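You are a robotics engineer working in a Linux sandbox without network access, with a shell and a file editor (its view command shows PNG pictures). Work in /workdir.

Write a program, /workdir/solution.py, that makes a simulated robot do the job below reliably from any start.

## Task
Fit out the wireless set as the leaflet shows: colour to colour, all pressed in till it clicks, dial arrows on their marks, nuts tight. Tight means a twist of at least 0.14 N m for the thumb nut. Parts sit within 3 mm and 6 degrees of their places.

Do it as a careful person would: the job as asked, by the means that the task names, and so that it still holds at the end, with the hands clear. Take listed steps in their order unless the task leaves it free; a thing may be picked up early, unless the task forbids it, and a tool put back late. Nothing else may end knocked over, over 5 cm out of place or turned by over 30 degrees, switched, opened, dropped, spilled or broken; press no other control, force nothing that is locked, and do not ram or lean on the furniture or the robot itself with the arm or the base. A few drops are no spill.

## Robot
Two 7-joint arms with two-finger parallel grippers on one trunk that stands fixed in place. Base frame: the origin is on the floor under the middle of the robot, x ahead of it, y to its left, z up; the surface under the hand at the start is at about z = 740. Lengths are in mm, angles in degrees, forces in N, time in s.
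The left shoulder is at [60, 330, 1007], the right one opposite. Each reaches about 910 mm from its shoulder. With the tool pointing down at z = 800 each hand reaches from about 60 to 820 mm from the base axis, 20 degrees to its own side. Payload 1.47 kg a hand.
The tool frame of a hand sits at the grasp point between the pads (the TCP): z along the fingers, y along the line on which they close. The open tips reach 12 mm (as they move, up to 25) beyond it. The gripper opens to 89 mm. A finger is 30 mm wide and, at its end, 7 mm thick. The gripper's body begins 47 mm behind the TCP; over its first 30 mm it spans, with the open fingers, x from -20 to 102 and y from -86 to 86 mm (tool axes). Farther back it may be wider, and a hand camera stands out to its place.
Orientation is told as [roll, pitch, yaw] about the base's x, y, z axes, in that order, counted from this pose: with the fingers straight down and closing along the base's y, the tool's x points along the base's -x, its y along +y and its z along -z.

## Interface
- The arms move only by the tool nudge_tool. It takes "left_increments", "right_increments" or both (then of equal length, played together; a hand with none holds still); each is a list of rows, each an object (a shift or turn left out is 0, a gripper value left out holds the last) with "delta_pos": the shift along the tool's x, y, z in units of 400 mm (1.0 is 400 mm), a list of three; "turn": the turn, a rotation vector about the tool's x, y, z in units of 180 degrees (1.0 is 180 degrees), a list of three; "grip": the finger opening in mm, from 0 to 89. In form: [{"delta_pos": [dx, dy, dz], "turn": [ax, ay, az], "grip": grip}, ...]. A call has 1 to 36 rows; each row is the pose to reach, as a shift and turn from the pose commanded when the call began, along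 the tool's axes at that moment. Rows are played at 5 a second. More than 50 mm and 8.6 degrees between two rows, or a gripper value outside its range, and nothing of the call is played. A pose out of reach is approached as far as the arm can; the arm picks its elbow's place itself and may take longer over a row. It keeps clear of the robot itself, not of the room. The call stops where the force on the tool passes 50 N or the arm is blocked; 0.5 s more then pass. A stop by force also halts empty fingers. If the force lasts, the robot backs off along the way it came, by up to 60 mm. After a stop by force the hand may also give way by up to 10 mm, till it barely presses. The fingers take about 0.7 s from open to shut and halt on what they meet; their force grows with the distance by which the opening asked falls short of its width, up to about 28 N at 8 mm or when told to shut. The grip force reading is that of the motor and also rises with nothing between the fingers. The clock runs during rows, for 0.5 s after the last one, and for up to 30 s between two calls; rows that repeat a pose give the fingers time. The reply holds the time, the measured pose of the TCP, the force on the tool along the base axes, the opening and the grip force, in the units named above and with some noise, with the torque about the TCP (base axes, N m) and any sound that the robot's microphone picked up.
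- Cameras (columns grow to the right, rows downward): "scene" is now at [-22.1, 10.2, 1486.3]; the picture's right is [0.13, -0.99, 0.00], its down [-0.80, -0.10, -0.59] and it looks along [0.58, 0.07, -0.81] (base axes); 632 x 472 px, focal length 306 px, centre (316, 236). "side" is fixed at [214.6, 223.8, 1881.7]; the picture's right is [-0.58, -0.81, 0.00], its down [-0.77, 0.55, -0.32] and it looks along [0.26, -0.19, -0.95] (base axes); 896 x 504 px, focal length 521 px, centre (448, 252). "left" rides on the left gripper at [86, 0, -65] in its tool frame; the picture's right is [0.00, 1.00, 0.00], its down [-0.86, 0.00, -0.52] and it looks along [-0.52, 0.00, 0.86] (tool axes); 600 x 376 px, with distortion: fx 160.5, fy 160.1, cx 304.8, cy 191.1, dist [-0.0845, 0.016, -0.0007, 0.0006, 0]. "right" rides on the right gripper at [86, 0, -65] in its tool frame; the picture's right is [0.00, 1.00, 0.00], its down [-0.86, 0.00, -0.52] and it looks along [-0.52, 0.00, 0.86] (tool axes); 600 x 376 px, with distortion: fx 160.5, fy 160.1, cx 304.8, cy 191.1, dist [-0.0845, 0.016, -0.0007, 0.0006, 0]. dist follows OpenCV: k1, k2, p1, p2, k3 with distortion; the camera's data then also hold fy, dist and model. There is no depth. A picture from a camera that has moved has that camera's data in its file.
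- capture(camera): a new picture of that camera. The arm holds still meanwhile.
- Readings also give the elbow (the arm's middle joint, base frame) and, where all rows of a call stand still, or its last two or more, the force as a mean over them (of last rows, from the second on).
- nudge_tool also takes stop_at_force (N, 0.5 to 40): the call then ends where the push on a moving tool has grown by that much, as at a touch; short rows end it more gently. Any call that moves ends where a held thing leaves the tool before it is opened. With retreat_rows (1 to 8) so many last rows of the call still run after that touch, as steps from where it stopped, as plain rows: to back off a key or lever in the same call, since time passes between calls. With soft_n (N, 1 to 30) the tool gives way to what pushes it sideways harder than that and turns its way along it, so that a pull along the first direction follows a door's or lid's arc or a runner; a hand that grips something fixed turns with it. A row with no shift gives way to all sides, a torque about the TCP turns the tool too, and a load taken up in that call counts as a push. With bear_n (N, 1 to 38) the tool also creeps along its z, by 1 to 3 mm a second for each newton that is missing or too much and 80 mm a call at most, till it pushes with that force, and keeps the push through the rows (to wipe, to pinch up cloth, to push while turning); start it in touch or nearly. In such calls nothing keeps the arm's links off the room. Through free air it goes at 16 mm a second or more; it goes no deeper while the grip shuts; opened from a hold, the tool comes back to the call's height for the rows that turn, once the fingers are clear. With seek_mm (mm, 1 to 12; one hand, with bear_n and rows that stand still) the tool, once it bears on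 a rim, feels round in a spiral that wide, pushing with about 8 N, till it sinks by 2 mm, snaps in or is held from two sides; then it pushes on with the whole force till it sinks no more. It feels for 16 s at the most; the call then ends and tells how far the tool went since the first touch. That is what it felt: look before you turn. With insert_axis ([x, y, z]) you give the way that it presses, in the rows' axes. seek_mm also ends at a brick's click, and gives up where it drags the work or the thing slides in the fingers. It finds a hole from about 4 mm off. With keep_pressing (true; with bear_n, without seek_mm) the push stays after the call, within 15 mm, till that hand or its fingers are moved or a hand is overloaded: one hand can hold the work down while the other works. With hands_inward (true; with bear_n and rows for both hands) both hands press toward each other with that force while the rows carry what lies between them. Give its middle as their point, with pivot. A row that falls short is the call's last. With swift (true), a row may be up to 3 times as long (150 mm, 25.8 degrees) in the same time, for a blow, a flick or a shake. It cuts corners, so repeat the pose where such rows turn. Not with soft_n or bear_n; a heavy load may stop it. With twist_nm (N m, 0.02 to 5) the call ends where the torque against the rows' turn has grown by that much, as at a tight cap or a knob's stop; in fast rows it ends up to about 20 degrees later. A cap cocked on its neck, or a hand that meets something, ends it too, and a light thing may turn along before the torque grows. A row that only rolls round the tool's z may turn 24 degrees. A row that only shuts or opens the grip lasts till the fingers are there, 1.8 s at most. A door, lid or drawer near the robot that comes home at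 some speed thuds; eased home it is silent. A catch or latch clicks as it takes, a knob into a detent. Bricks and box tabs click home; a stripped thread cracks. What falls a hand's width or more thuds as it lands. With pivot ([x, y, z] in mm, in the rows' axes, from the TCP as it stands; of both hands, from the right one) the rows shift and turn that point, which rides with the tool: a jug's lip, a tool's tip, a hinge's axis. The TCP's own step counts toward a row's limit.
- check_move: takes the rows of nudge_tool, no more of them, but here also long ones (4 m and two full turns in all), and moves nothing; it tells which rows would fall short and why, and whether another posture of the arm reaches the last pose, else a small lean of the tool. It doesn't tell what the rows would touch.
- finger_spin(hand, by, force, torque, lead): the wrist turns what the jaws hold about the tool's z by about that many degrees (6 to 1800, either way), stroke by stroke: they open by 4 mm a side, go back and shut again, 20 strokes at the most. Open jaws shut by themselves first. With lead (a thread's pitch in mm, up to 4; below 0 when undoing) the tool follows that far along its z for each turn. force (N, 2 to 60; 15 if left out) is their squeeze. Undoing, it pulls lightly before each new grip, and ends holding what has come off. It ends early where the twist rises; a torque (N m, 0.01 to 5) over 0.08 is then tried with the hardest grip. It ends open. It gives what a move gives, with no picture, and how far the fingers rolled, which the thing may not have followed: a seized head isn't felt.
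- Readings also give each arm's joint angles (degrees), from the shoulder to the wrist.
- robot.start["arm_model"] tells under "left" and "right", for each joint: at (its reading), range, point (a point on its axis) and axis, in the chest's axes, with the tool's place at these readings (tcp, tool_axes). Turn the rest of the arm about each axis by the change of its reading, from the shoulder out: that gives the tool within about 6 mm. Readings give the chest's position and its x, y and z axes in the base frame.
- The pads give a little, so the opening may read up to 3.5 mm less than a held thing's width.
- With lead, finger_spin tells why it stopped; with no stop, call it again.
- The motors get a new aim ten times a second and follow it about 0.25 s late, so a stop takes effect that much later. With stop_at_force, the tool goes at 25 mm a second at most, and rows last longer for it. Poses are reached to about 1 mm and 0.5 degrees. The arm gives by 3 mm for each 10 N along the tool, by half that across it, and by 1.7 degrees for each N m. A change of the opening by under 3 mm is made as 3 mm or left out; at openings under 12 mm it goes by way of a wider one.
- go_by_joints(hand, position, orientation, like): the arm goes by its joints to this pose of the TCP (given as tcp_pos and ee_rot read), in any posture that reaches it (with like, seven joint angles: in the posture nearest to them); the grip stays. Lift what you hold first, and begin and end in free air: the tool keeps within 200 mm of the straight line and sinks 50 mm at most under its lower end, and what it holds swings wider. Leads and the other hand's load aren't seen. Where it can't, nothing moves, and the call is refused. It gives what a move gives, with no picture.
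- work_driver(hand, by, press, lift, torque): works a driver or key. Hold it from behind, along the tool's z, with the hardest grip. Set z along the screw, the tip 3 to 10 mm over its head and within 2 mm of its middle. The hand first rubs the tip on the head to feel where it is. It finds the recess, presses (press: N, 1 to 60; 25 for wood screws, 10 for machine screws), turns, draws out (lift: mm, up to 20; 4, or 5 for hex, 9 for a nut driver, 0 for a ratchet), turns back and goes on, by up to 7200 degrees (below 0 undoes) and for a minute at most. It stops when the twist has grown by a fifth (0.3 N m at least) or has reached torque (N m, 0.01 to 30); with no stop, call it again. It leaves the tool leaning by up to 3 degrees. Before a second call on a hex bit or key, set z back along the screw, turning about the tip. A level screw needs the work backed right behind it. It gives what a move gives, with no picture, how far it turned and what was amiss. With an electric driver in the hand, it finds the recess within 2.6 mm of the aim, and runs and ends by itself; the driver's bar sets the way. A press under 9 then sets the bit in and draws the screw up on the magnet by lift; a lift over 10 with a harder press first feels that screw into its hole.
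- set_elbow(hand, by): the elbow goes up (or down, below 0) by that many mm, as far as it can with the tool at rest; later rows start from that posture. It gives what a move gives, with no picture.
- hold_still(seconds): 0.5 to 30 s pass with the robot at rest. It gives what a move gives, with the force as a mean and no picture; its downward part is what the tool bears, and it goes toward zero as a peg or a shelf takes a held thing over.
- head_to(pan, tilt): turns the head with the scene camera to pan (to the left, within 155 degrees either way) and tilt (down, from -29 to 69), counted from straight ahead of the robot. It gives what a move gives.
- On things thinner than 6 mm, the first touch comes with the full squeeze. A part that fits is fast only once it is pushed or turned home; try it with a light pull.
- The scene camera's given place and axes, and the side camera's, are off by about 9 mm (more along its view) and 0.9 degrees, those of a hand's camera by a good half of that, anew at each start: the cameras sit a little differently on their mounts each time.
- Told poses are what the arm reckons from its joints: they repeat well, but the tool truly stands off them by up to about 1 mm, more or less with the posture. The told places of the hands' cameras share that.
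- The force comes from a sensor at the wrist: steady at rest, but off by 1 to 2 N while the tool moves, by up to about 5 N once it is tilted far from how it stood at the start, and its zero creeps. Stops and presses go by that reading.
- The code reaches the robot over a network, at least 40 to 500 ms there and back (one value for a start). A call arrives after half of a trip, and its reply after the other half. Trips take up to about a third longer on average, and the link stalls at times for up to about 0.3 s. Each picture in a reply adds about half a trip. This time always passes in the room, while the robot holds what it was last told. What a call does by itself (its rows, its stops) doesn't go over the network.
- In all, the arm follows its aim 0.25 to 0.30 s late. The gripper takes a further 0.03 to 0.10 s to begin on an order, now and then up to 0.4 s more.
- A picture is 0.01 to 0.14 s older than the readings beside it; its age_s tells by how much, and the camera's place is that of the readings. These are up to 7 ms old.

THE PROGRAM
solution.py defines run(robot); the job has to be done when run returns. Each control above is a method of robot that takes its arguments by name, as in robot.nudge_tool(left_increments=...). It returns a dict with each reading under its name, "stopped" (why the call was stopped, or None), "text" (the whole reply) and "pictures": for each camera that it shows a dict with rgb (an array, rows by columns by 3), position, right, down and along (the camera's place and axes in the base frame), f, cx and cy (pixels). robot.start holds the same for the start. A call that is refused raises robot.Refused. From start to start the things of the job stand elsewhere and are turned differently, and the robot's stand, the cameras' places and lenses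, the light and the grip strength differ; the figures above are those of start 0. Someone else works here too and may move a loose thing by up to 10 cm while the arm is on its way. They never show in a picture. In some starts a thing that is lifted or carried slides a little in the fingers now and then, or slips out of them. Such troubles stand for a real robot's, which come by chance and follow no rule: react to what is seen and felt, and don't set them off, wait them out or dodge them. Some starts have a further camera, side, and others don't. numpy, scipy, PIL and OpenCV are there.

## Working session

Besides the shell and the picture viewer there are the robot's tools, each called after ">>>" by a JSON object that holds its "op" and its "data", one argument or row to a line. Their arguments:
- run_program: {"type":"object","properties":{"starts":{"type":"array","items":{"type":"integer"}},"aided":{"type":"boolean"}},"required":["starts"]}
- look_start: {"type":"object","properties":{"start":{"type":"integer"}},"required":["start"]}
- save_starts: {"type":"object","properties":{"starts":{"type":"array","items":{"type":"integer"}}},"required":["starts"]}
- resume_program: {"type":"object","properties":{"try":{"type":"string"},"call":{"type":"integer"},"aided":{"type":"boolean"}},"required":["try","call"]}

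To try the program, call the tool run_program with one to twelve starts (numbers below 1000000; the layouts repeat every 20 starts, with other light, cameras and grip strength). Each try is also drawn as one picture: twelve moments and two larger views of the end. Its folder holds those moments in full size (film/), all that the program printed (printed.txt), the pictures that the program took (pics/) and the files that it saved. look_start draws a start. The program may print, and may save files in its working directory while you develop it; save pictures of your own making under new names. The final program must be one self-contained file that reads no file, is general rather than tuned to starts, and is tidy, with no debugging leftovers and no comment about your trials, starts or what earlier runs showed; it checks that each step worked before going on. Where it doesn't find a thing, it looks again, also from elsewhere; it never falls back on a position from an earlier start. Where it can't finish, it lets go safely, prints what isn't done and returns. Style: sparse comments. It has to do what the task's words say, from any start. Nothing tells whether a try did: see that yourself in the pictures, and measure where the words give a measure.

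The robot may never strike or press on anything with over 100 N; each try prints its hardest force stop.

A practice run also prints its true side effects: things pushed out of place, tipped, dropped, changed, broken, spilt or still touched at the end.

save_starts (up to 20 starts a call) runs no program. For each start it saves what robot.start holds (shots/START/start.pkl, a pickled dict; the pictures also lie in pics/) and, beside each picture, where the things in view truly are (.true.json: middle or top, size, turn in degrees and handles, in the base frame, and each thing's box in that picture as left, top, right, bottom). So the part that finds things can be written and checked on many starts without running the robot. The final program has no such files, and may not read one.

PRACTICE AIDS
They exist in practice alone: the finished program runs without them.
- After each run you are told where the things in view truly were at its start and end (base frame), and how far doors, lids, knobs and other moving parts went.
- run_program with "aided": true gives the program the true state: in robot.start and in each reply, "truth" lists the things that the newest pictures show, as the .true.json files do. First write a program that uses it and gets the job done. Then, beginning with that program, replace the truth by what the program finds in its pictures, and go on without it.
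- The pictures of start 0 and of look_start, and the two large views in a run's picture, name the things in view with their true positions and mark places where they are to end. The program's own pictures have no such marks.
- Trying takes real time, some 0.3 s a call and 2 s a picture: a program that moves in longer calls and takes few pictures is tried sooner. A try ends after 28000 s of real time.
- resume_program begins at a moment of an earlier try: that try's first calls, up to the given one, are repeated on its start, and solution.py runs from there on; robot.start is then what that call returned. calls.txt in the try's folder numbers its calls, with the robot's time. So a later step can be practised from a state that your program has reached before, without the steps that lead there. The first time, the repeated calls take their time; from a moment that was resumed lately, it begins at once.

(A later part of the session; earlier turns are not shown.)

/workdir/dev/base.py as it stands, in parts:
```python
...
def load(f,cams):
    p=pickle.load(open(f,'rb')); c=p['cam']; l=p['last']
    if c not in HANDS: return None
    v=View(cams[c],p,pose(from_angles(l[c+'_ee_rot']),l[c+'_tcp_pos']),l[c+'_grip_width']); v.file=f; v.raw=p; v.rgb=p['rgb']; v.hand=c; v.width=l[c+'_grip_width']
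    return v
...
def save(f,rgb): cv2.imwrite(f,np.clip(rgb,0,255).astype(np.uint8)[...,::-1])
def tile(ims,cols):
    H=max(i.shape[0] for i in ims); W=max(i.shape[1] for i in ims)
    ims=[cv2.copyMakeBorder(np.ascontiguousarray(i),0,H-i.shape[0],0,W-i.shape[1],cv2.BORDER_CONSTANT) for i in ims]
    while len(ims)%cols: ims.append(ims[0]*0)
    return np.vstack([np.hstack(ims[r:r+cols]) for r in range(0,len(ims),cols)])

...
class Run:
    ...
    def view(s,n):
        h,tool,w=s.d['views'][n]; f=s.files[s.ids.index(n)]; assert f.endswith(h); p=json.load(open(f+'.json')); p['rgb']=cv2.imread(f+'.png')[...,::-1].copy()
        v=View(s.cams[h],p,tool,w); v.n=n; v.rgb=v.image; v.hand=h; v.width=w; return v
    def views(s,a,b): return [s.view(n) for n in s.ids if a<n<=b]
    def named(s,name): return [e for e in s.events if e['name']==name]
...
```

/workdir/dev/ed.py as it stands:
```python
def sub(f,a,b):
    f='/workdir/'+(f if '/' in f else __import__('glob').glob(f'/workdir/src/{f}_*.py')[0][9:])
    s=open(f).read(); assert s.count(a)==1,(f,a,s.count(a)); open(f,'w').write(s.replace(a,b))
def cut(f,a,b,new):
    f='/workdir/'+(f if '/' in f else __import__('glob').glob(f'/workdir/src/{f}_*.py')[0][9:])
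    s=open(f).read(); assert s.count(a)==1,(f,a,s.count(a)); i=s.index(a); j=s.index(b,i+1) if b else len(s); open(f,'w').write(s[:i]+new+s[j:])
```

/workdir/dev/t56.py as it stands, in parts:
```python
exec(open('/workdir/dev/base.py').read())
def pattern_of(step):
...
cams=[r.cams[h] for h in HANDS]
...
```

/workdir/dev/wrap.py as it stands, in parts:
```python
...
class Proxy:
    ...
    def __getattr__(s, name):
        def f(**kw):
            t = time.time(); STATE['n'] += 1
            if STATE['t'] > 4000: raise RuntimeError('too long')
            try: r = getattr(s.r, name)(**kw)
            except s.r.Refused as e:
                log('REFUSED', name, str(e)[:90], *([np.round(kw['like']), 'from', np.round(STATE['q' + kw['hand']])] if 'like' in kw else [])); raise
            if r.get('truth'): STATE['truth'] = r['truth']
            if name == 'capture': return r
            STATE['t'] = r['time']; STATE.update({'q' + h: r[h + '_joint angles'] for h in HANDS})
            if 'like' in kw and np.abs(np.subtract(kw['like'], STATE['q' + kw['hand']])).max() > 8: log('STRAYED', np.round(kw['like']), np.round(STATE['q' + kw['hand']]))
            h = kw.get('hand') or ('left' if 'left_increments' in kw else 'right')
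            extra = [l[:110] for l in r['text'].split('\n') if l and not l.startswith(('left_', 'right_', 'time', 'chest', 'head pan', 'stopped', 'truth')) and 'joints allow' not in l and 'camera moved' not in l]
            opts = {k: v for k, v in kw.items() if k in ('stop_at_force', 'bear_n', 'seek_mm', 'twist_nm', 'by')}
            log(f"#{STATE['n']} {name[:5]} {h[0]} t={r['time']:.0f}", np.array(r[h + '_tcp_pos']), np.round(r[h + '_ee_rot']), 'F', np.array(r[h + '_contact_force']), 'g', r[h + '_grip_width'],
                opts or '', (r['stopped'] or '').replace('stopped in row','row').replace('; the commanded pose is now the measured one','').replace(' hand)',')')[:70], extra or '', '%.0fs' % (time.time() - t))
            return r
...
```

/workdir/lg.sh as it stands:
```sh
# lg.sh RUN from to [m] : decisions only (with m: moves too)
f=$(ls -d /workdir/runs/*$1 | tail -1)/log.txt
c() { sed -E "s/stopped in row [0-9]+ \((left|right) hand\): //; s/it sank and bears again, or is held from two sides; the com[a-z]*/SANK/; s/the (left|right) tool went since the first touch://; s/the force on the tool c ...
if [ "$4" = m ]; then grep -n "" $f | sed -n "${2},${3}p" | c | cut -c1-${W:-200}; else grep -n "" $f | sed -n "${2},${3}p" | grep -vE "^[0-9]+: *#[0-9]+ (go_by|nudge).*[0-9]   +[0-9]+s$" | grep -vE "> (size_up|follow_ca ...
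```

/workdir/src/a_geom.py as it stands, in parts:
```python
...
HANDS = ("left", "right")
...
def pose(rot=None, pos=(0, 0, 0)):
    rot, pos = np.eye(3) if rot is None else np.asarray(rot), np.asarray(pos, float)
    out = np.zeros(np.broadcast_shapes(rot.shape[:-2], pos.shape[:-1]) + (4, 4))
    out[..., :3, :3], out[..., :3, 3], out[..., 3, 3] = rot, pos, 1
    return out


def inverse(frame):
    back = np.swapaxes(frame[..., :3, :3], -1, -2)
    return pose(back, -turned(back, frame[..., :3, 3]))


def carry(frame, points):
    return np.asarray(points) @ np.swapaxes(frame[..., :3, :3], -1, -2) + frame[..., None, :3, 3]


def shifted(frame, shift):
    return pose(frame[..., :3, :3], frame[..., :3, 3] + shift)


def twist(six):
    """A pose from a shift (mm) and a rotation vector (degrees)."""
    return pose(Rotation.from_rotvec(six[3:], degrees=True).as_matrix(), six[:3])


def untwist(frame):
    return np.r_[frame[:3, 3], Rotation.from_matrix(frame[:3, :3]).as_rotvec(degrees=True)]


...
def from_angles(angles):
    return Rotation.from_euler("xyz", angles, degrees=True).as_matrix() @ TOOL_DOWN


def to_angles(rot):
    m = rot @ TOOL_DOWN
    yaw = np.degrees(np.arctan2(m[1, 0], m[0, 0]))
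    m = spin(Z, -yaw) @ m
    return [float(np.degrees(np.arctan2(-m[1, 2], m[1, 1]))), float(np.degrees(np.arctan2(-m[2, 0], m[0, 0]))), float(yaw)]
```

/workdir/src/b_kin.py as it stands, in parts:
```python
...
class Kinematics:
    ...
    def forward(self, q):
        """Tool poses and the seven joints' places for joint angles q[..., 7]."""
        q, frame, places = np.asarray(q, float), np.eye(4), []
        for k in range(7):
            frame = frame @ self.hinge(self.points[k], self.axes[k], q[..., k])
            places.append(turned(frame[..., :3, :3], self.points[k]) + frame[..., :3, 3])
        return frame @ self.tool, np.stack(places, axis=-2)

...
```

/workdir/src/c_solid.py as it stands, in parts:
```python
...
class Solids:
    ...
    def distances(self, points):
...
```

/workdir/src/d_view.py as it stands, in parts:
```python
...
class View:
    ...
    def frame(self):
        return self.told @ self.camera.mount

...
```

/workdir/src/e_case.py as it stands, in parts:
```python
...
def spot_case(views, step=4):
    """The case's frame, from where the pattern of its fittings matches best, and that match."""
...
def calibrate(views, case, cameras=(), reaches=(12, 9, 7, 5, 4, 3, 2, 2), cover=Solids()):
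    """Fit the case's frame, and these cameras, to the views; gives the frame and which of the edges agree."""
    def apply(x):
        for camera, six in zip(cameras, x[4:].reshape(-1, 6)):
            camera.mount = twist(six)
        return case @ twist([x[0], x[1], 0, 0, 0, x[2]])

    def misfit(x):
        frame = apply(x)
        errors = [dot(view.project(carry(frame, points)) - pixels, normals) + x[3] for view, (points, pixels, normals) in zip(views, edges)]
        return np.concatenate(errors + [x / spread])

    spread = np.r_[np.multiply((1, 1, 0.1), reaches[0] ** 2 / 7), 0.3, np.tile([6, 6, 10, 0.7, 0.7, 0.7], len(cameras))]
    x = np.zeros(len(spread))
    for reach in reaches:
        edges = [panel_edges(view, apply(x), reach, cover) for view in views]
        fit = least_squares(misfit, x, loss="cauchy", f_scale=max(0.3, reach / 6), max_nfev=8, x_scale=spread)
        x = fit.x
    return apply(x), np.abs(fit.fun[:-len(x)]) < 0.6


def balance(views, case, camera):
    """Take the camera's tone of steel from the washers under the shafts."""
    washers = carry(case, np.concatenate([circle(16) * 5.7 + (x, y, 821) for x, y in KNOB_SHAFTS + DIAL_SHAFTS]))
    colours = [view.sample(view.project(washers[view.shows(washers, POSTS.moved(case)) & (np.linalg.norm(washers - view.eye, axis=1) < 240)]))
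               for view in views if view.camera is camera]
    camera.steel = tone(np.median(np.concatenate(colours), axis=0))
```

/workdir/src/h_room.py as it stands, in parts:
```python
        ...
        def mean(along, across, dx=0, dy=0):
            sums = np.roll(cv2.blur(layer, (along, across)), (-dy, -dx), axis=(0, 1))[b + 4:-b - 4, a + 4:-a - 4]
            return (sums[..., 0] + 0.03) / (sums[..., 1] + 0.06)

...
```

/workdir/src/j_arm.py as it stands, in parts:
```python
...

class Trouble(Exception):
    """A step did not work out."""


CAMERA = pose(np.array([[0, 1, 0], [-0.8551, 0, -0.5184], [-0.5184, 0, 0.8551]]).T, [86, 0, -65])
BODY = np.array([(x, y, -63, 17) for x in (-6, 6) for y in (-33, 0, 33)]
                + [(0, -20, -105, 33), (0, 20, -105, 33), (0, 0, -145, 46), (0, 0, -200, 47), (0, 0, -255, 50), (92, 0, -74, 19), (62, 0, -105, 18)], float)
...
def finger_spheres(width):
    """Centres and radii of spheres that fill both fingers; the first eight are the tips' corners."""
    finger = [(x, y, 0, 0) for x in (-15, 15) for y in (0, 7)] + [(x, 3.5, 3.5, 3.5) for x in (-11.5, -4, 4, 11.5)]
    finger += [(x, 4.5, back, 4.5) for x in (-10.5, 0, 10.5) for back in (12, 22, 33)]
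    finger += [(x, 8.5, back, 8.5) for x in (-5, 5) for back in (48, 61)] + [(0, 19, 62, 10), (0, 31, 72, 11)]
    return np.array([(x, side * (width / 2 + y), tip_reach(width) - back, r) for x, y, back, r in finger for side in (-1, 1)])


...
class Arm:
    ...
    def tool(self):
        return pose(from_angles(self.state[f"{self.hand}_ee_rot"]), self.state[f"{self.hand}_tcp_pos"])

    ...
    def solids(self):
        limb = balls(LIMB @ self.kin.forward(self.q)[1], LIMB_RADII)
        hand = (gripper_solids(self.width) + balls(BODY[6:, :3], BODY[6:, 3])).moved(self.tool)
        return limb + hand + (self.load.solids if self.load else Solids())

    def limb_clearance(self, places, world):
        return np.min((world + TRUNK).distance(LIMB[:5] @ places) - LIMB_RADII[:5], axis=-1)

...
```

View /tmp/a.png

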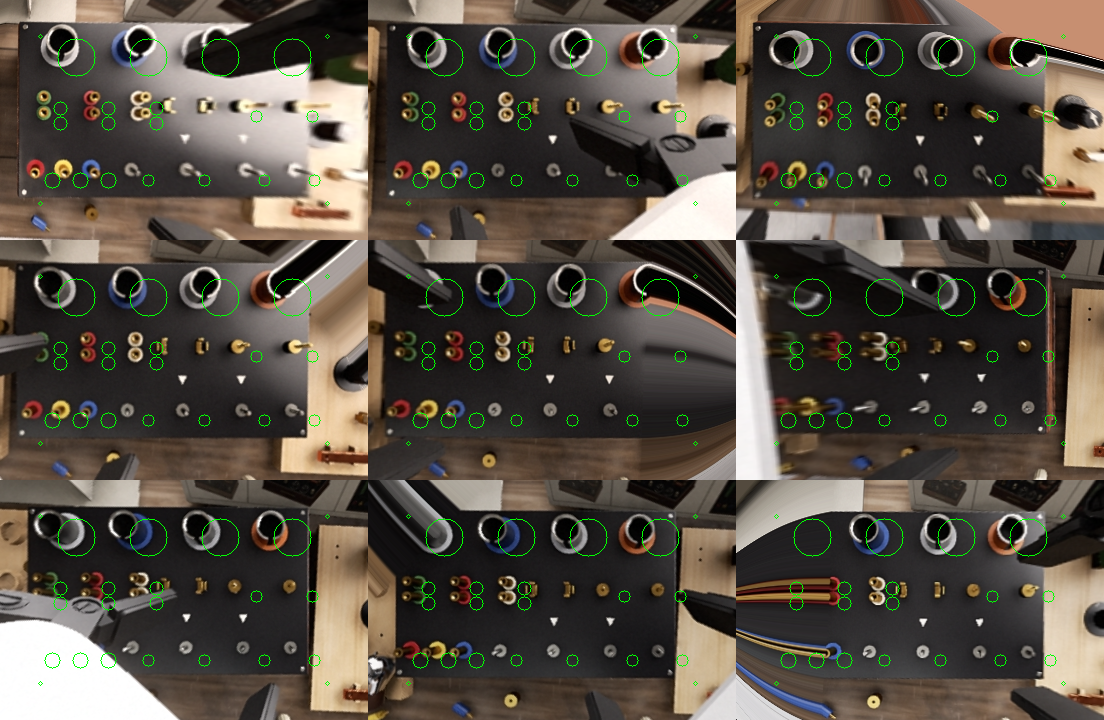

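```bash
cd /workdir && cat > dev/t57.py <<'E'
exec(open('/workdir/dev/base.py').read())
rng=np.random.default_rng(int(sys.argv[1]))
for d in sorted(glob.glob('/workdir/runs/010_*')+glob.glob('/workdir/runs/009_*'))[int(sys.argv[1])::2]:
    r=Run(d[-3:]); e=r.named('sweep')[0]
    V=r.views(0,e['n0']); cams=[r.cams[h] for h in HANDS]
    for c in cams: c.mount=pose()
    over,close=V[:4],V[4:]
    c1,l1=spot_case(over); t=time.time(); c2,l2=spot_case(close); t=time.time()-t
    F,ag=calibrate(close,c2,cams); true=[c.mount for c in cams]
    out=[f"{d[-3:]} l {l1:.2f} {l2:.2f} err {np.linalg.norm((c1-F)[:3,3]):.0f} {np.linalg.norm((c2-F)[:3,3]):.0f} n {ag.sum()/len(close):.0f} {ag.mean():.2f} t{t:.0f} |"]
    told=[v.told for v in close]
    for k in range(3):
        errs=[twist(rng.normal(size=6)*(7,7,11,.8,.8,.8)) for c in cams]
        for v,tt in zip(close,told): i=cams.index(v.camera); v.told=tt@true[i]@inverse(errs[i])
        for c in cams: c.mount=pose()
        c3,l3=spot_case(close); F3,ag=calibrate(close,c3,cams)
        out.append(f"{l3:.2f} {np.linalg.norm((c3-F)[:3,3]):.0f}>{np.linalg.norm((F3-F)[:3,3]):.1f} {ag.sum()/len(close):.0f} {ag.mean():.2f} cam {max(np.linalg.norm((c.mount-e)[:3,3]) for c,e in zip(cams,errs)):.1f};")
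    print(*out,flush=True)
E
(OMP_NUM_THREADS=1 python dev/t57.py 0 > /tmp/o0 &  OMP_NUM_THREADS=1 python dev/t57.py 1 > /tmp/o1; wait); cat /tmp/o0 /tmp/o1
```

```text
201 l 0.33 0.34 err 6 6 n 374 0.90 t13 | 0.27 6>0.0 374 0.90 cam 0.0; 0.26 2>0.0 374 0.90 cam 0.0; 0.29 6>0.0 374 0.90 cam 0.0;
204 l 0.28 0.33 err 4 4 n 372 0.89 t14 | 0.20 8>0.0 373 0.89 cam 0.0; 0.22 18>0.0 372 0.89 cam 0.0; 0.16 17>0.0 372 0.89 cam 0.0;
208 l 0.32 0.36 err 8 4 n 310 0.76 t13 | 0.21 14>0.0 310 0.76 cam 0.0; 0.20 11>0.0 310 0.76 cam 0.0; 0.30 1>0.0 310 0.76 cam 0.0;
211 l 0.32 0.32 err 6 5 n 376 0.87 t9 | 0.20 11>0.0 376 0.88 cam 0.0; 0.25 14>0.0 376 0.87 cam 0.0; 0.26 13>0.0 376 0.88 cam 0.0;
216 l 0.32 0.35 err 10 5 n 305 0.77 t13 | 0.20 5>0.0 304 0.77 cam 0.0; 0.25 7>0.0 304 0.77 cam 0.0; 0.13 17>0.4 225 0.81 cam 23.5;
303 l 0.21 0.26 err 28 4 n 360 0.88 t11 | 0.21 1>0.0 360 0.88 cam 0.0; 0.24 3>0.0 360 0.88 cam 0.0; 0.22 7>0.0 360 0.88 cam 0.0;
309 l 0.25 0.29 err 11 6 n 314 0.77 t12 | 0.23 4>0.0 314 0.77 cam 0.0; 0.23 4>1.0 232 0.79 cam 16.0; 0.19 16>0.0 314 0.77 cam 0.0;
313 l 0.27 0.30 err 9 4 n 370 0.90 t11 | 0.18 5>0.0 370 0.90 cam 0.0; 0.20 10>0.0 370 0.90 cam 0.0; 0.15 13>0.8 248 0.86 cam 24.9;
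316 l 0.31 0.38 err 4 5 n 360 0.85 t12 | 0.22 11>0.0 360 0.85 cam 0.0; 0.27 4>0.0 360 0.85 cam 0.0; 0.22 7>0.0 360 0.85 cam 0.0;
318 l 0.32 0.32 err 10 6 n 329 0.79 t11 | 0.28 2>0.0 329 0.79 cam 0.0; 0.23 2>0.0 329 0.79 cam 0.0; 0.21 9>0.0 329 0.79 cam 0.0;
203 l 0.29 0.31 err 6 0 n 367 0.86 t11 | 0.26 9>0.0 367 0.86 cam 0.0; 0.33 4>0.0 367 0.86 cam 0.0; 0.19 16>0.0 367 0.87 cam 0.2;
205 l 0.25 0.31 err 7 6 n 367 0.88 t12 | 0.25 4>0.0 368 0.88 cam 0.0; 0.25 2>0.0 367 0.88 cam 0.0; 0.19 3>0.0 367 0.88 cam 0.0;
209 l 0.26 0.34 err 5 5 n 355 0.83 t12 | 0.33 5>0.0 355 0.84 cam 0.0; 0.27 6>0.0 355 0.84 cam 0.0; 0.25 5>0.0 355 0.83 cam 0.0;
215 l 0.37 0.39 err 3 3 n 374 0.90 t11 | 0.21 3>0.0 374 0.90 cam 0.0; 0.14 11>7.5 137 0.78 cam 22.9; 0.28 6>0.0 374 0.90 cam 0.0;
301 l 0.31 0.32 err 11 3 n 352 0.84 t12 | 0.26 1>0.0 352 0.84 cam 0.0; 0.30 5>0.0 352 0.84 cam 0.0; 0.24 7>0.0 352 0.84 cam 0.0;
308 l 0.23 0.31 err 11 3 n 320 0.82 t11 | 0.18 7>0.0 320 0.82 cam 0.0; 0.23 446>442.9 1 0.75 cam 21.8; 0.28 4>0.0 320 0.82 cam 0.0;
311 l 0.32 0.33 err 9 5 n 369 0.85 t10 | 0.30 3>0.0 369 0.85 cam 0.0; 0.21 8>0.0 369 0.85 cam 0.0; 0.26 10>0.0 369 0.85 cam 0.0;
314 l 0.35 0.32 err 10 4 n 362 0.87 t10 | 0.33 6>0.0 362 0.87 cam 0.0; 0.26 3>0.4 269 0.83 cam 34.0; 0.17 4>0.0 363 0.87 cam 0.0;
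317 l 0.19 0.29 err 9 6 n 264 0.78 t15 | 0.26 6>0.0 264 0.78 cam 0.0; 0.26 2>0.0 264 0.78 cam 0.0; 0.17 8>0.0 264 0.78 cam 0.0;
```

```bash
cd /workdir && cp -r src dev/src_bak2 && cat dev/ed.py && python - <<'E'
exec(open('/workdir/dev/ed.py').read())
sub('e','''    x = np.zeros(len(spread))
''','''    x = np.concatenate([np.zeros(4)] + [untwist(camera.mount) for camera in cameras])
''')
sub('e','''def balance(''','''def tune(views, guesses, cameras):
    """Calibrate from ever other starts till each camera shows the panel's edges where they belong; gives the case's frame."""
    dice = np.random.default_rng(0)
    for tries in range(20):
        case = calibrate(views, guesses[tries % len(guesses)], cameras)[0]
        astray = [camera for camera in cameras
                  if max((calibrate([view], case, (), (2,))[1].sum() for view in views if view.camera is camera), default=0) < 220]
        if not astray:
            return case
        guesses = [case] if len(astray) < len(cameras) else guesses
        for camera in astray:
            camera.mount = pose(pos=dice.normal(0, 8, 3))
    raise Trouble("the panel was not recognised")


def balance(''')
sub('j','''class Trouble(Exception):
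    """A step did not work out."""


''','')
E
head -30 src/a_geom.py
```

```text
def sub(f,a,b):
    f='/workdir/'+(f if '/' in f else __import__('glob').glob(f'/workdir/src/{f}_*.py')[0][9:])
    s=open(f).read(); assert s.count(a)==1,(f,a,s.count(a)); open(f,'w').write(s.replace(a,b))
def cut(f,a,b,new):
    f='/workdir/'+(f if '/' in f else __import__('glob').glob(f'/workdir/src/{f}_*.py')[0][9:])
    s=open(f).read(); assert s.count(a)==1,(f,a,s.count(a)); i=s.index(a); j=s.index(b,i+1) if b else len(s); open(f,'w').write(s[:i]+new+s[j:])
"""Fit out the wireless set: link, nuts, cartridge, knobs, dials, plugs, coils, valves."""
import itertools
from contextlib import suppress
from copy import copy
from dataclasses import dataclass, field
from functools import cached_property

import cv2
import numpy as np
from scipy import ndimage
from scipy.optimize import least_squares
from scipy.spatial.transform import Rotation

X, Y, Z = np.eye(3)
HANDS = ("left", "right")
TOOL_DOWN = np.diag([-1.0, 1.0, -1.0])


# ---------------------------------------------------------------- geometry

def unit(v):
    v = np.asarray(v, float)
    return v / np.maximum(np.linalg.norm(v, axis=-1, keepdims=True), 1e-12)


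def dot(a, b):
    return np.sum(np.multiply(a, b), axis=-1)


def wrap(degrees, period=360.0):
```

```bash
cd /workdir && python - <<'E'
exec(open('/workdir/dev/ed.py').read())
sub('a','''TOOL_DOWN = np.diag([-1.0, 1.0, -1.0])

''','''TOOL_DOWN = np.diag([-1.0, 1.0, -1.0])


class Trouble(Exception):
    """A step did not work out."""

''')
E
cat > dev/t57.py <<'E'
exec(open('/workdir/dev/base.py').read())
rng=np.random.default_rng(int(sys.argv[1])+10)
for d in sorted(glob.glob('/workdir/runs/010_*')+glob.glob('/workdir/runs/009_*'))[int(sys.argv[1])::2]:
    r=Run(d[-3:]); e=r.named('sweep')[0]
    V=r.views(0,e['n0']); cams=[r.cams[h] for h in HANDS]
    for c in cams: c.mount=pose()
    over,close=V[:4],V[4:]
    c2,l2=spot_case(close)
    F=tune(close,[c2],cams); true=[c.mount for c in cams]
    out=[d[-3:],[int(calibrate([v], F, (), (2,))[1].sum()) for v in close]]
    told=[v.told for v in close]
    for k in range(4):
        errs=[twist(rng.normal(size=6)*(9,9,13,.9,.9,.9)) for c in cams]
        for v,tt in zip(close,told): i=cams.index(v.camera); v.told=tt@true[i]@inverse(errs[i])
        for c in cams: c.mount=pose()
        t=time.time()
        try:
            F3=tune(close,[shifted(F,rng.normal(size=3)*(8,8,0)) for _ in range(2)],cams)
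            out.append(f"{np.linalg.norm((F3-F)[:3,3]):.1f} cam {max(np.linalg.norm((c.mount-e)[:3,3]) for c,e in zip(cams,errs)):.1f} t{time.time()-t:.0f};")
        except Trouble: out.append('FAIL '+str([np.linalg.norm(e[:3,3]).round() for e in errs]))
    print(*out,flush=True)
E
(OMP_NUM_THREADS=1 python dev/t57.py 0 > /tmp/o0 &  OMP_NUM_THREADS=1 python dev/t57.py 1 > /tmp/o1; wait); cat /tmp/o0 /tmp/o1
```

```text
201 [413, 430, 441, 431, 399, 244, 319, 415, 455, 306] 0.0 cam 0.0 t1; 0.0 cam 0.0 t1; 0.0 cam 0.0 t1; 0.0 cam 0.0 t1;
204 [409, 423, 456, 448, 386, 273, 319, 378, 469, 318] 0.0 cam 0.0 t1; 0.0 cam 0.0 t1; 0.0 cam 0.0 t1; 0.0 cam 0.0 t1;
208 [363, 391, 407, 427, 384, 239, 300, 387, 415, 300] 0.0 cam 0.0 t4; FAIL [np.float64(18.0), np.float64(40.0)] 0.0 cam 0.0 t1; 0.0 cam 0.0 t1;
211 [355, 393, 446, 416, 361, 339, 444, 287] 0.0 cam 0.0 t1; 0.0 cam 0.0 t2; 0.0 cam 0.0 t1; 0.0 cam 0.0 t1;
216 [382, 387, 418, 404, 388, 213, 236, 351, 409, 255] 0.1 cam 0.3 t3; 0.0 cam 0.0 t1; 0.0 cam 0.0 t1; 0.0 cam 0.0 t1;
303 [401, 424, 483, 433, 419, 202, 311, 364, 323] 0.0 cam 0.0 t1; 0.0 cam 0.0 t1; FAIL [np.float64(45.0), np.float64(24.0)] 0.0 cam 0.0 t1;
309 [403, 381, 453, 439, 380, 239, 271, 422, 377, 249] 0.0 cam 0.0 t1; 0.0 cam 0.0 t13; 0.0 cam 0.0 t4; 0.0 cam 0.0 t1;
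313 [400, 415, 461, 435, 352, 277, 309, 453, 296] 0.0 cam 0.0 t1; 0.0 cam 0.0 t1; 0.0 cam 0.0 t1; 0.0 cam 0.0 t1;
316 [394, 403, 452, 434, 388, 278, 326, 464, 471, 294] 0.0 cam 0.0 t17; 0.0 cam 0.0 t1; 0.0 cam 0.0 t1; 0.0 cam 0.0 t2;
318 [374, 412, 469, 423, 384, 240, 318, 406, 437, 252] 0.0 cam 0.1 t3; 0.0 cam 0.0 t1; 0.0 cam 0.0 t1; 0.0 cam 0.0 t1;
203 [402, 395, 478, 428, 386, 269, 331, 479, 340] 0.0 cam 0.0 t1; 0.0 cam 0.0 t3; 0.0 cam 0.0 t1; 0.0 cam 0.0 t1;
205 [398, 427, 446, 440, 381, 267, 316, 432, 283] 0.0 cam 0.0 t1; 0.0 cam 0.0 t6; 0.0 cam 0.0 t1; 0.0 cam 0.0 t1;
209 [373, 393, 471, 419, 376, 274, 332, 449, 464, 303] 0.0 cam 0.0 t1; 0.0 cam 0.0 t1; 0.0 cam 0.0 t1; 0.0 cam 0.0 t1;
215 [406, 425, 459, 421, 389, 272, 298, 455, 303] 4.6 cam 14.9 t1; 14.5 cam 15.9 t1; 0.0 cam 0.0 t1; 0.0 cam 0.0 t1;
301 [416, 423, 488, 447, 398, 244, 310, 404, 401, 293] 0.0 cam 0.0 t1; 0.0 cam 0.0 t1; 0.0 cam 0.5 t3; 0.0 cam 0.0 t1;
308 [359, 363, 433, 415, 349, 220, 281, 383, 362, 270] 0.0 cam 0.0 t1; 0.0 cam 0.0 t2; 0.0 cam 0.0 t1; 0.0 cam 0.0 t1;
311 [374, 365, 479, 425, 375, 306, 474, 345] 0.0 cam 0.0 t3; 0.0 cam 0.0 t1; 0.0 cam 0.0 t1; 0.0 cam 0.0 t1;
314 [400, 410, 408, 397, 380, 281, 388, 290] 0.0 cam 0.0 t1; 0.0 cam 0.0 t1; 0.0 cam 0.0 t1; 0.0 cam 0.0 t1;
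317 [0, 0, 377, 402, 420, 420, 392, 232, 266, 389, 376, 275] 0.0 cam 0.0 t1; 0.0 cam 0.0 t2; 0.0 cam 0.0 t5; 0.0 cam 0.0 t2;
```

```bash
cd /workdir && for s in 301 308 309 311 313 314 316 317 318; do echo == $s; grep -n "stopped\|row [0-9]" runs/010_start$s/log.txt | grep -v "stop_at_force\|seek_mm\|twist_nm\|'by'" | cut -c1-230 | head -8; done; cat runs/010_start308/printed.txt | tail -20
```

```text
== 301
== 308
872:  #666 nudge r t=1312 [388.5 232.5 867.2] [  2. -59.   5.] F [-1.1 -0.6 -0.4] g 88.8   ['right hand out of reach, approached as far as the arm can: row 19 (row 19: the arm would meet the other arm; s'] 3s
882:  #675 nudge r t=1322 [387.2 243.9 850.9] [ -0. -59.   9.] F [-1.  -0.2 -0.7] g 14.0   ['right hand out of reach, approached as far as the arm can: row 2 (row 2: the arm would meet the other arm; sho'] 2s
1170:   #829 nudge l t=1596 [ 445.    40.4 1084. ] [   1.   -1. -169.] F [0.1 0.3 0.1] g 88.8   ['left hand out of reach, approached as far as the arm can: row 8 (row 8: the arm would meet the other arm; shor'] 3s
1172:   #831 nudge l t=1597 [ 444.9   40.4 1084.4] [   1.   -1. -169.] F [0.2 0.2 0.1] g 88.8   ['left hand out of reach, approached as far as the arm can: row 1 (row 1: the arm would meet the other arm; shor'] 1s
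1174:   #833 nudge l t=1598 [ 444.9   40.4 1084.3] [   1.   -1. -169.] F [0.2 0.3 0.1] g 88.8   ['left hand out of reach, approached as far as the arm can: row 1 (row 1: the arm would meet the other arm; shor'] 1s
2782:  #2055 go_by l t=3381 [619.3 532.7 820.3] [  1. -37. -61.] F [0.2 0.  1. ] g 88.8  stopped (left): the force on the tool passed its limit at 78 N (the re ['stops so far: 1, the hardest at 78 N'] 2s
2783:  ~ the left arm was stopped: stopped (left hand): the force on the tool passed its limit at 78 N (the r
2784: ! close_on TROUBLE the left arm was stopped: stopped (left hand): the force on the tool passed its limit at 78 N (the readings are from after the stop); the commanded pose is now the measured one
== 309
1395:   #1042 nudge l t=2091 [ 430.9  224.9 1088.9] [-1.  0. 12.] F [ 0.2  0.6 -0.9] g 88.9   ['left hand out of reach, approached as far as the arm can: row 3 (row 3: the arm would meet the other arm; shor', 'stops so far: 1, the
1397:   #1044 nudge l t=2092 [ 430.8  225.1 1089. ] [-1.  0. 12.] F [ 0.2  0.3 -1.1] g 88.9   ['left hand out of reach, approached as far as the arm can: row 1 (row 1: the arm would meet the other arm; shor', 'stops so far: 1, the
1399:   #1046 nudge l t=2094 [ 430.8  225.1 1088.9] [-1.  0. 12.] F [ 0.3  0.4 -1. ] g 88.9   ['left hand out of reach, approached as far as the arm can: row 1 (row 1: the arm would meet the other arm; shor', 'stops so far: 1, the
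1431:   #1063 nudge l t=2119 [ 442.5  251.3 1004.3] [-22. -20. 108.] F [-3.   1.2 -4.4] g 88.9   ['left hand out of reach, approached as far as the arm can: row 3 (row 3: the arm would meet the other arm; shor', 'stops so far: 1, 
1433:   #1065 nudge l t=2120 [ 442.6  251.3 1004.3] [-22. -20. 108.] F [-3.   1.  -4.2] g 88.9   ['left hand out of reach, approached as far as the arm can: row 1 (row 1: the arm would meet the other arm; shor', 'stops so far: 1, 
1450:   #1074 nudge l t=2143 [ 430.1  214.1 1086.2] [-0.  0.  9.] F [ 0.1  0.5 -0.6] g 88.9   ['left hand out of reach, approached as far as the arm can: row 9 (row 9: the arm would meet the other arm; shor', 'stops so far: 1, the
1452:   #1076 nudge l t=2145 [ 430.2  213.6 1085.7] [-0.  0. 10.] F [ 0.4  0.4 -0.5] g 88.9   ['left hand out of reach, approached as far as the arm can: row 1 (row 1: the arm would meet the other arm; shor', 'stops so far: 1, the
1454:   #1078 nudge l t=2146 [ 431.2  212.6 1085.7] [-0.  0.  9.] F [ 0.2  0.2 -0.6] g 88.9   ['left hand out of reach, approached as far as the arm can: row 1 (row 1: the arm would meet the other arm; shor', 'stops so far: 1, the
== 311
== 313
== 314
== 316
== 317
== 318
1505:   #1081 nudge r t=2159 [524.4 -14.2 970.9] [ 21. -25. -59.] F [-10.1  11.3 -12.1] g 87.2   ['right hand out of reach, approached as far as the arm can: row 3 (row 3: the arm would meet the other arm; sho'] 4s
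Not done: orange valve
```

```bash
cd /workdir && python - <<'E'
exec(open('/workdir/dev/ed.py').read())
cut('e','def tune(','def balance(','''def tune(views, guesses, cameras):
    """Calibrate from ever other starts till each camera shows the panel's edges where they belong; gives the case's frame."""
    dice, results = np.random.default_rng(0), []
    for tries in range(20):
        case = calibrate(views, guesses[tries % len(guesses)], cameras)[0]
        agreeing = np.array([calibrate([view], case, (), (2,))[1].sum() for view in views])
        counts = np.array([np.average(np.r_[agreeing, 0], weights=[view.camera is camera for view in views] + [0.01]) for camera in cameras])
        results.append((counts.min(), case, [camera.mount for camera in cameras]))
        if counts.min() > 260:
            break
        guesses = [case] if counts.max() > 260 else guesses
        for camera in itertools.compress(cameras, counts <= 260):
            camera.mount = pose(pos=dice.normal(0, 8, 3))
    count, case, mounts = max(results, key=lambda result: result[0])
    if count < 160:
        raise Trouble("the panel was not recognised")
    for camera, mount in zip(cameras, mounts):
        camera.mount = mount
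    return case


''')
E
W=250 bash lg.sh 308 2765 2790 m; echo; grep -n "hardest at 56" runs/010_start309/log.txt | head -1 | cut -c1-300; W=250 bash lg.sh 318 1490 1512 m
```

```text
2765: > find [] [v1994 v1997 v1999 v2001 v2003]
2766: < find 
2767:< review 
2768:> advance <orange valve [652.7 490.2 763.3] z[-54 83 -11] x-66 s=0.53 > seat orange valve
2769: > inspect <orange valve [652.7 490.2 763.3] z[-54 83 -11] x-66 s=0.53 >
2770:  #2046 go_by r t=3366 [329.6 -439.8 1129.6] [-0 0 150] F [-1.4 -0.3 -1.9] g 88.8
2771:  #2047 go_by l t=3368 [633.1 478.9 818.5] [0 11 -150] g 88.8
2772:  #2049 go_by l t=3371 [640 497.3 822.3] [0 -24 -30] F [-0.2 0.3 0 ] g 88.8
2773:  #2051 go_by l t=3374 [430 180.2 1080 ] [0 0 135] g 88.8
2774:  #2052 go_by l t=3376 [652.9 475.6 821.5] [0 -24 90] g 88.8
2775:  > size_up <orange valve [652.7 490.2 763.3] z[-54 83 -11] x-66 s=0.53 > [v2048 v2050 v2053]
2776:  < size_up True <orange valve [653.4 489.2 764.3] z[-54 83 -13] x-65 s=0.46 >
2777: < inspect False <orange valve [653.4 489.2 764.3] z[-54 83 -13] x-65 s=0.46 >
2778: > route <orange valve [653.4 489.2 764.3] z[-54 83 -13] x-65 s=0.46 > seat orange valve False
2779: < route move 6.4 [grip left w44 [-11.7 0.2 37.8] z[87 -2 -50] x-1] -> [618.9 525.7 788 ] z[0 0 100] x16 REST
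2780: > close_on <orange valve [653.4 489.2 764.3] z[-54 83 -13] x-65 s=0.46 > grip left w44 [-11.7 0.2 37.8] z[87 -2 -50] x-1
2781:  #2054 go_by l t=3379 [429.8 359.6 1079.5] [-0 0 180] g 88.8
2782:  #2055 go_by l t=3381 [619.3 532.7 820.3] [1 -37 -61] F [0.2 0 1 ] g 88.8 stopped (left): the force on the tool passed its limit at 78 N (the re [stops so far: 1, the hardest at 78 N]
2783:  ~ the left arm was stopped: stopped (left hand): the force on the tool passed its limit at 78 N (the r
2784: ! close_on TROUBLE the left arm was stopped: stopped (left hand): the force on the tool passed its limit at 78 N (the readings are from after the stop); the commanded pose is now the measured one
2785:! advance TROUBLE the left arm was stopped: stopped (left hand): the force on the tool passed its limit at 78 N (the readings are from after the stop); the commanded pose is now the measured one
2786:> recover
2787:< recover 
2788:> advance <orange valve [653.4 489.2 764.3] z[-54 83 -13] x-65 s=0.46 > seat orange valve
2789: > inspect <orange valve [653.4 489.2 764.3] z[-54 83 -13] x-65 s=0.46 >
2790:  #2056 go_by l t=3383 [645.8 502 823 ] [0 -24 -60] g 88.8 [stops so far: 1, the hardest at 78 N]

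816:  #637 nudge l t=1383 [580.9  21.3 842.5] [ 1. 64. 88.] F [-1.6  0.   0. ] g 12.0 {'bear_n': 38, 'seek_mm': 3} row 3 (left): the force on the tool passed its limit at 56 N (the read ['the left tool went since the first touch: [0.3, 0.7, -8.3]', 'stops so far: 1, the hardest at 56 N'] 11s
1490: #1068 nudge l t=2144 [481.5 629.8 885.1] [0 15 108] g 43.2
1491: > insert left <orange valve [482.2 627.1 843.1] z[0 0 100] x148 s=0.56 > seat orange valve [623.2 -4.9 867 ] z[0 0 100] x-180
1492:  #1069 go_by l t=2148 [572.4 32.2 1142.7] [0 15 140] g 43.2
1493:  #1070 go_by l t=2149 [620.8 -2.8 953.6] [0 15 140] g 43.2
1494:  #1071 nudge l t=2150 [620.9 -2.4 937.9] [0 15 140] g 43.2
1495:  > study_hold left <orange valve [623.2 -4.5 895.9] z[0 0 100] x-180 s=0.56 > False
1496:   > fit_hold left <orange valve [623.2 -4.5 895.9] z[0 0 100] x-180 s=0.56 > [v1072]
1497:   < fit_hold [[626.7 -7.6 896.7] z[-4 4 100] x-180 0.42 0.28]
1498:   #1073 go_by r t=2153 [494.2 -60.2 967.7] [-0 -39 -0] F [0.6 -1.7 -0.1] g 88.3
1499:   #1074 go_by r t=2154 [516 -4.5 918.1] [0 -39 0] F [0.4 -1.5 0.2] g 88.3
1500:   REFUSED go_by_joints it found no way there; nothing moved [-8 5 52 94 -4 82 0] from [36 7 4 126 -61 28 -90]
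1501:   REFUSED go_by_joints it found no way there; nothing moved [14 6 28 110 -33 55 -45] from [36 7 4 126 -61 28 -90]
1502:   REFUSED go_by_joints it found no way there; nothing moved [25 7 16 118 -47 41 -67] from [36 7 4 126 -61 28 -90]
1503:   #1079 nudge r t=2157 [533.6 -17.5 961.2] [19 -30 -45] F [-2.5 0.7 -2.3] g 88.3
1504:   REFUSED go_by_joints it found no way there; nothing moved [14 6 28 110 -33 55 -45] from [37 7 4 118 -45 40 -68]
1505:   #1081 nudge r t=2159 [524.4 -14.2 970.9] [21 -25 -59] F [-10.1 11.3 -12.1] g 87.2 [right hand out of reach, approached as far as the arm can: row 3 (row 3: the arm would meet the other arm; sho]
1506:   #1082 go_by r t=2161 [430.2 -360 1080.7] [0 0 -180] F [0.4 -1.4 -0.1] g 88.3
1507:   #1083 go_by r t=2164 [623.9 -72.1 915.1] [0 -39 90] F [0.8 -2.1 -0.2] g 88.3
1508:   #1085 go_by r t=2166 [330.1 -440.6 1130.3] [-0 -0 120] F [0.4 -1.3 -0.2] g 88.3
1509:   > fit_hold left <orange valve [623.2 -4.5 895.9] z[0 0 100] x-180 s=0.56 > [v1072 v1075 v1084]
1510:   < fit_hold [[624 -5.5 896.7] z[3 -2 100] x-180 0.42 0.39]
1511:  < study_hold [[v1072 v1075 v1084] [545.1 130.3 0 ] z[0 0 100] x-90] left <orange valve [624 -5.5 896.7] z[3 -2 100] x-180 s=0.56 >
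1512:  > best_spin orange valve [624 -5.5 896.7] z[3 -2 100] x-180 [v1072 v1075 v1084]  25
```

```bash
cd /workdir && cat src/c_solid.py src/b_kin.py | grep -v "^$"; grep -n "would meet" runs/010_start318/calls.txt | head -2; head -c 600 runs/010_start318/calls.txt; ls runs/010_start318 runs/010_start318/film
```

```text
# ---------------------------------------------------------------- solids
class Solids:
    """A set of boxes and cylinders (about their z), for clearance and for lines of sight."""
    def __init__(self, frames=(), halves=(), rounded=()):
        self.frames = np.array(frames, float).reshape(-1, 4, 4)
        self.halves = np.array(halves, float).reshape(-1, 3)
        self.rounded = np.array(rounded, bool)
    def __add__(self, other):
        return Solids(np.r_[self.frames, other.frames], np.r_[self.halves, other.halves], np.r_[self.rounded, other.rounded])
    def __getitem__(self, keep):
        return Solids(self.frames[keep], self.halves[keep], self.rounded[keep])
    def moved(self, frame):
        return Solids(frame @ self.frames, self.halves, self.rounded)
    def grown(self, by):
        return Solids(self.frames, np.maximum(self.halves + by, 0.01), self.rounded)
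    def local(self, points):
        back = inverse(self.frames)
        flat = np.reshape(points, (-1, 3)).astype(np.float32)
        return [flat @ back[:, k, :3].T.astype(np.float32) + back[:, k, 3].astype(np.float32) for k in range(3)]
    def distances(self, points):
        x, y, z = np.abs(self.local(points))
        halves = self.halves.astype(np.float32)
        x, y = np.where(self.rounded, np.hypot(x, y), x) - halves[:, 0], np.where(self.rounded, np.float32(-1e4), y - halves[:, 1])
        z = z - halves[:, 2]
        deepest = np.maximum(np.maximum(x, y), z)
        outside = np.sqrt(np.maximum(x, 0) ** 2 + np.maximum(y, 0) ** 2 + np.maximum(z, 0) ** 2)
        return (outside + np.minimum(deepest, 0)).reshape(np.shape(points)[:-1] + (len(halves),))
    def distance(self, points):
        flat, size = np.reshape(points, (-1, 3)), 100000 // (len(self.halves) + 1)
        nearest = [self.distances(flat[k:k + size]).min(axis=-1, initial=1e3) for k in range(0, len(flat) + 1, size)]
        return np.concatenate(nearest).reshape(np.shape(points)[:-1])
    def near(self, point, reach):
        return self[self.distances(point) < reach]
    def hide(self, points, eye):
        """Whether a solid lies between each point and the eye."""
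        start, end = np.array(self.local(points)), np.array(self.local(eye))
        way = end - start + 1e-6
        edges = np.array([(side * self.halves.T[:, None] - start) / way for side in (-1, 1)])
        enter, leave = edges.min(axis=0), edges.max(axis=0)
        a, b = np.sum(way[:2] ** 2, axis=0), np.sum(way[:2] * start[:2], axis=0)
        root = b * b - a * (np.sum(start[:2] ** 2, axis=0) - self.halves[:, 0] ** 2)
        half = np.sqrt(np.maximum(root, 0))
        enter[:2] = np.where(self.rounded, (-b - half) / a, enter[:2])
        leave[:2] = np.where(self.rounded, (-b + half) / a, leave[:2])
        hit = np.maximum(enter.max(axis=0), 0) < np.minimum(leave.min(axis=0), 1)
        return hit.any(axis=1).reshape(np.shape(points)[:-1])
def box(xs, ys, zs):
    low, high = np.sort([xs, ys, zs], axis=1).T
    return Solids([pose(pos=(low + high) / 2)], [(high - low) / 2], [False])
def post(radius, bottom, top, x=0.0, y=0.0):
    return Solids([pose(pos=[x, y, (bottom + top) / 2])], [[radius, radius, (top - bottom) / 2]], [True])
def union(solids):
    return sum(solids, Solids())
def tip_reach(width):
    """How far the finger tips stand beyond the TCP at this opening."""
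    return np.sqrt(55.0 ** 2 - (35.5 - (89 - width) / 2) ** 2) - 30
def gripper_solids(width):
    tip, half = tip_reach(width), width / 2
    solids = box((-21, 21), (-49, 49), (-140, -47))
    for side in (-1, 1):
        solids += box((-15, 15), (side * half, side * (half + 8)), (tip - 42, tip))
        solids += box((-13, 13), (side * (half - 1), side * (half + 17)), (tip - 70, tip - 42))
        solids += box((-10, 10), (side * half, side * (half + 29)), (-75, tip - 53))
        solids += box((-10, 10), (side * half, side * (half + 42)), (-75, tip - 63))
    return solids
# ---------------------------------------------------------------- arm kinematics
class Kinematics:
    """Forward and closed-form inverse kinematics of a 7-joint arm with a ball shoulder."""
    def __init__(self, model, chest):
        points, axes, frame = [], [], chest
        for point, axis, at in zip(model["point"], unit(model["axis"]), model["at"]):
            points.append(carry(frame, [point])[0])
            axes.append(frame[:3, :3] @ axis)
            frame = frame @ self.hinge(np.array(point), axis, -at)
        self.points, self.axes = np.array(points), np.array(axes)
        self.tool = frame @ pose(Rotation.from_matrix(np.array(model["tool_axes"]).T).as_matrix(), model["tcp"])
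        self.low, self.high = np.array(model["range"], float).T
        self.shoulder = self.points[0]
    @staticmethod
    def hinge(point, axis, degrees):
        rot = spin(axis, degrees)
        return pose(rot, point - rot @ point)
    def forward(self, q):
        """Tool poses and the seven joints' places for joint angles q[..., 7]."""
        q, frame, places = np.asarray(q, float), np.eye(4), []
        for k in range(7):
            frame = frame @ self.hinge(self.points[k], self.axes[k], q[..., k])
            places.append(turned(frame[..., :3, :3], self.points[k]) + frame[..., :3, 3])
        return frame @ self.tool, np.stack(places, axis=-2)
    def postures(self, tools, step=10.0):
        """All postures for tool poses [n, 4, 4], the last joint sampled: pose index, angles, slack in reach."""
        w, p = self.axes, self.points
        rolls = np.arange(self.low[6] + 5, self.high[6] - 4, step)
        rest = (tools @ inverse(self.tool))[:, None] @ self.hinge(p[6], w[6], -rolls)
        reach = turned(rest[..., :3, :3], p[4]) + rest[..., :3, 3] - self.shoulder
        upper, fore = self.shoulder - p[3], p[4] - p[3]
        a, b, span = np.linalg.norm(upper), np.linalg.norm(fore), np.linalg.norm(reach, axis=-1)
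        index, k = np.nonzero((span < a + b - 1) & (span > 150))
        rest, reach, span, q7 = rest[index, k, :3, :3], reach[index, k], span[index, k], rolls[k]
        middle, folded = (self.low + self.high) / 2, angle_about(w[3], fore, upper)
        q4 = folded + np.sign(wrap(middle[3] - folded)) * np.degrees(np.arccos((a * a + b * b - span ** 2) / (2 * a * b)))
        bend, line, axis6 = spin(w[3], q4), unit(reach), rest @ w[5]
        base = align(bend @ fore - upper, line)
        axis5 = turned(base, bend @ w[4])
        along = dot(axis5, line) * dot(axis6, line)
        c, s = dot(axis5, axis6) - along, dot(np.cross(line, axis5), axis6)
        ratio = -along / np.maximum(np.hypot(c, s), 1e-9)
        found = []
        for side, lean in itertools.product((1, -1), (1, -1)):
            ball = spin(line, np.degrees(np.arctan2(s, c) + side * np.arccos(np.clip(ratio, -1, 1)))) @ base
            q2 = lean * angle_between(ball @ w[2], w[2])
            tip = spin(w[1], q2)
            q1 = angle_about(w[0], tip @ w[2], ball @ w[2])
            q3 = angle_about(w[2], w[1], turned(np.swapaxes(spin(w[0], q1) @ tip, 1, 2), ball @ w[1]))
            wrist = np.swapaxes(ball @ bend, 1, 2) @ rest
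            q5 = angle_about(w[4], w[5], wrist @ w[5])
            q6 = angle_about(w[5], w[4], turned(spin(w[4], -q5), wrist @ w[4]))
            q = wrap(np.c_[q1, q2, q3, q4, q5, q6, q7] - middle) + middle
            good = (np.abs(ratio) <= 1) & (self.margin(q) > 0)
            found.append((index[good], q[good], (a + b - span)[good]))
        return [np.concatenate(column) for column in zip(*found)]
    def margin(self, q):
        return np.min(np.minimum(q - self.low, self.high - q), axis=-1)
1 2.1 s go_by_joints
2 2.3 s capture
3 3.6 s go_by_joints
4 3.8 s capture
5 8.4 s go_by_joints
6 8.6 s capture
7 12.8 s go_by_joints
8 13.0 s capture
9 20.5 s go_by_joints
10 23.5 s go_by_joints
11 23.7 s capture
12 25.3 s go_by_joints
13 25.5 s capture
14 28.0 s go_by_joints
15 28.2 s capture
16 30.8 s go_by_joints
17 31.0 s capture
18 32.6 s go_by_joints
19 32.8 s capture
20 34.6 s go_by_joints
21 38.2 s go_by_joints
22 38.4 s capture
23 39.9 s go_by_joints
24 40.1 s capture
25 42.4 s go_by_joints
26 42.6 s capture
27 44.9 s go_by_joints
28 45.0 s capture
29 46.8 s go_by_joints
30 47.0 s capruns/010_start318:
calls.txt
events.pkl
film
film.png
log.txt
pics
printed.txt
solution.py

runs/010_start318/film:
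00_0s.png
01_58s.png
02_94s.png
03_159s.png
04_220s.png
05_459s.png
06_742s.png
07_1076s.png
08_1257s.png
09_1546s.png
10_1806s.png
11_2179s.png
```

```bash
cd /workdir && cat > dev/t58.py <<'E'
exec(open('/workdir/dev/base.py').read())
r=Run('318')
class R: start=r.start
st=dict(r.start,clicks=0); L,Rr=[Arm(R,h,st) for h in HANDS]
e=[e for e in r.named('study_hold') if e['n0']>=1070][0]; a=e['args'][0]; print(a[1],a[6],a[3])
def put(arm,q,w):
    t=arm.kin.forward(np.array(q,float))[0]; st[arm.hand+'_joint angles']=q; st[arm.hand+'_ee_rot']=to_angles(t[:3,:3]); st[arm.hand+'_tcp_pos']=t[:3,3]; st[arm.hand+'_grip_width']=w
put(L,a[6],a[3]); S=L.solids()
print(L.tool[:3,3], L.kin.forward(L.q)[1].round())
for s in np.linspace(0,1,9):
    q=np.array([36,7,4,126,-61,28,-90])*(1-s)+s*np.array([14,6,28,110,-33,55,-45]); put(Rr,q,88.3)
    sp=np.r_[finger_spheres(88),BODY]; d=S.distances(carry(Rr.tool,sp[:,:3]))-sp[:,3:]; i,j=np.unravel_index(d.argmin(),d.shape)
    print(s,Rr.tool[:3,3].round(),np.round(to_angles(Rr.tool[:3,:3])),d.min().round(),sp[i],j,'limb',Rr.limb_clearance(Rr.kin.forward(q)[1],S).round())
t=pose(from_angles([21,-25,-59]),[524.4,-14.2,970.9]); d=S.distances(carry(t,sp[:,:3]))-sp[:,3:]; i,j=np.unravel_index(d.argmin(),d.shape); print(d.min(),sp[i],j)
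print(Rr.kin.points.round(),Rr.kin.tool.round(1))
V=r.views(1070,1085); save('/tmp/a.png',tile([v.image for v in V],2))
E
python dev/t58.py
```

```text
left [ 30.8  26.   -1.1  91.7   4.3  47.5 -12.4] 43.2
[620.65  -1.65 937.75] [[  60.  330. 1007.]
 [  60.  330. 1007.]
 [ 170.  264. 1270.]
 [ 211.  241. 1247.]
 [ 506.   73. 1157.]
 [ 506.   73. 1157.]
 [ 591.   24. 1082.]]
0.0 [517.  -2. 924.] [ -0. -39.   1.] 27.0 [   0.    0. -145.   46.] 0 limb 74.0
0.125 [525.  -6. 936.] [  6. -39. -12.] 13.0 [   0.    0. -145.   46.] 0 limb 69.0
0.25 [531. -10. 948.] [ 11. -37. -24.] 0.0 [   0.    0. -145.   46.] 0 limb 63.0
0.375 [535. -15. 959.] [ 16. -34. -35.] -11.0 [   0.    0. -145.   46.] 0 limb 59.0
0.5 [537. -18. 969.] [ 19. -31. -45.] -19.0 [   0.    0. -145.   46.] 0 limb 55.0
0.625 [537. -22. 979.] [ 22. -27. -55.] -22.0 [   0.    0. -145.   46.] 0 limb 51.0
0.75 [535. -25. 988.] [ 23. -23. -63.] -23.0 [   0.    0. -145.   46.] 0 limb 48.0
0.875 [532. -26. 997.] [ 24. -19. -72.] -27.0 [  0.    75.   -59.57  11.  ] 18 limb 45.0
1.0 [ 527.  -27. 1006.] [ 24. -14. -79.] -23.0 [   0.    0. -145.   46.] 0 limb 43.0
-26.85969352722168 [   0.    0. -145.   46.] 0
[[  60. -330. 1007.]
 [  60. -330. 1007.]
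 [  60. -330. 1300.]
 [ 113. -330. 1300.]
 [  35. -330. 1643.]
 [  35. -330. 1643.]
 [ -41. -330. 1739.]] [[  -1.     0.     0.   -40.9]
 [  -0.    -1.    -0.  -330. ]
 [   0.    -0.     1.  1889.3]
 [   0.     0.     0.     1. ]]
```

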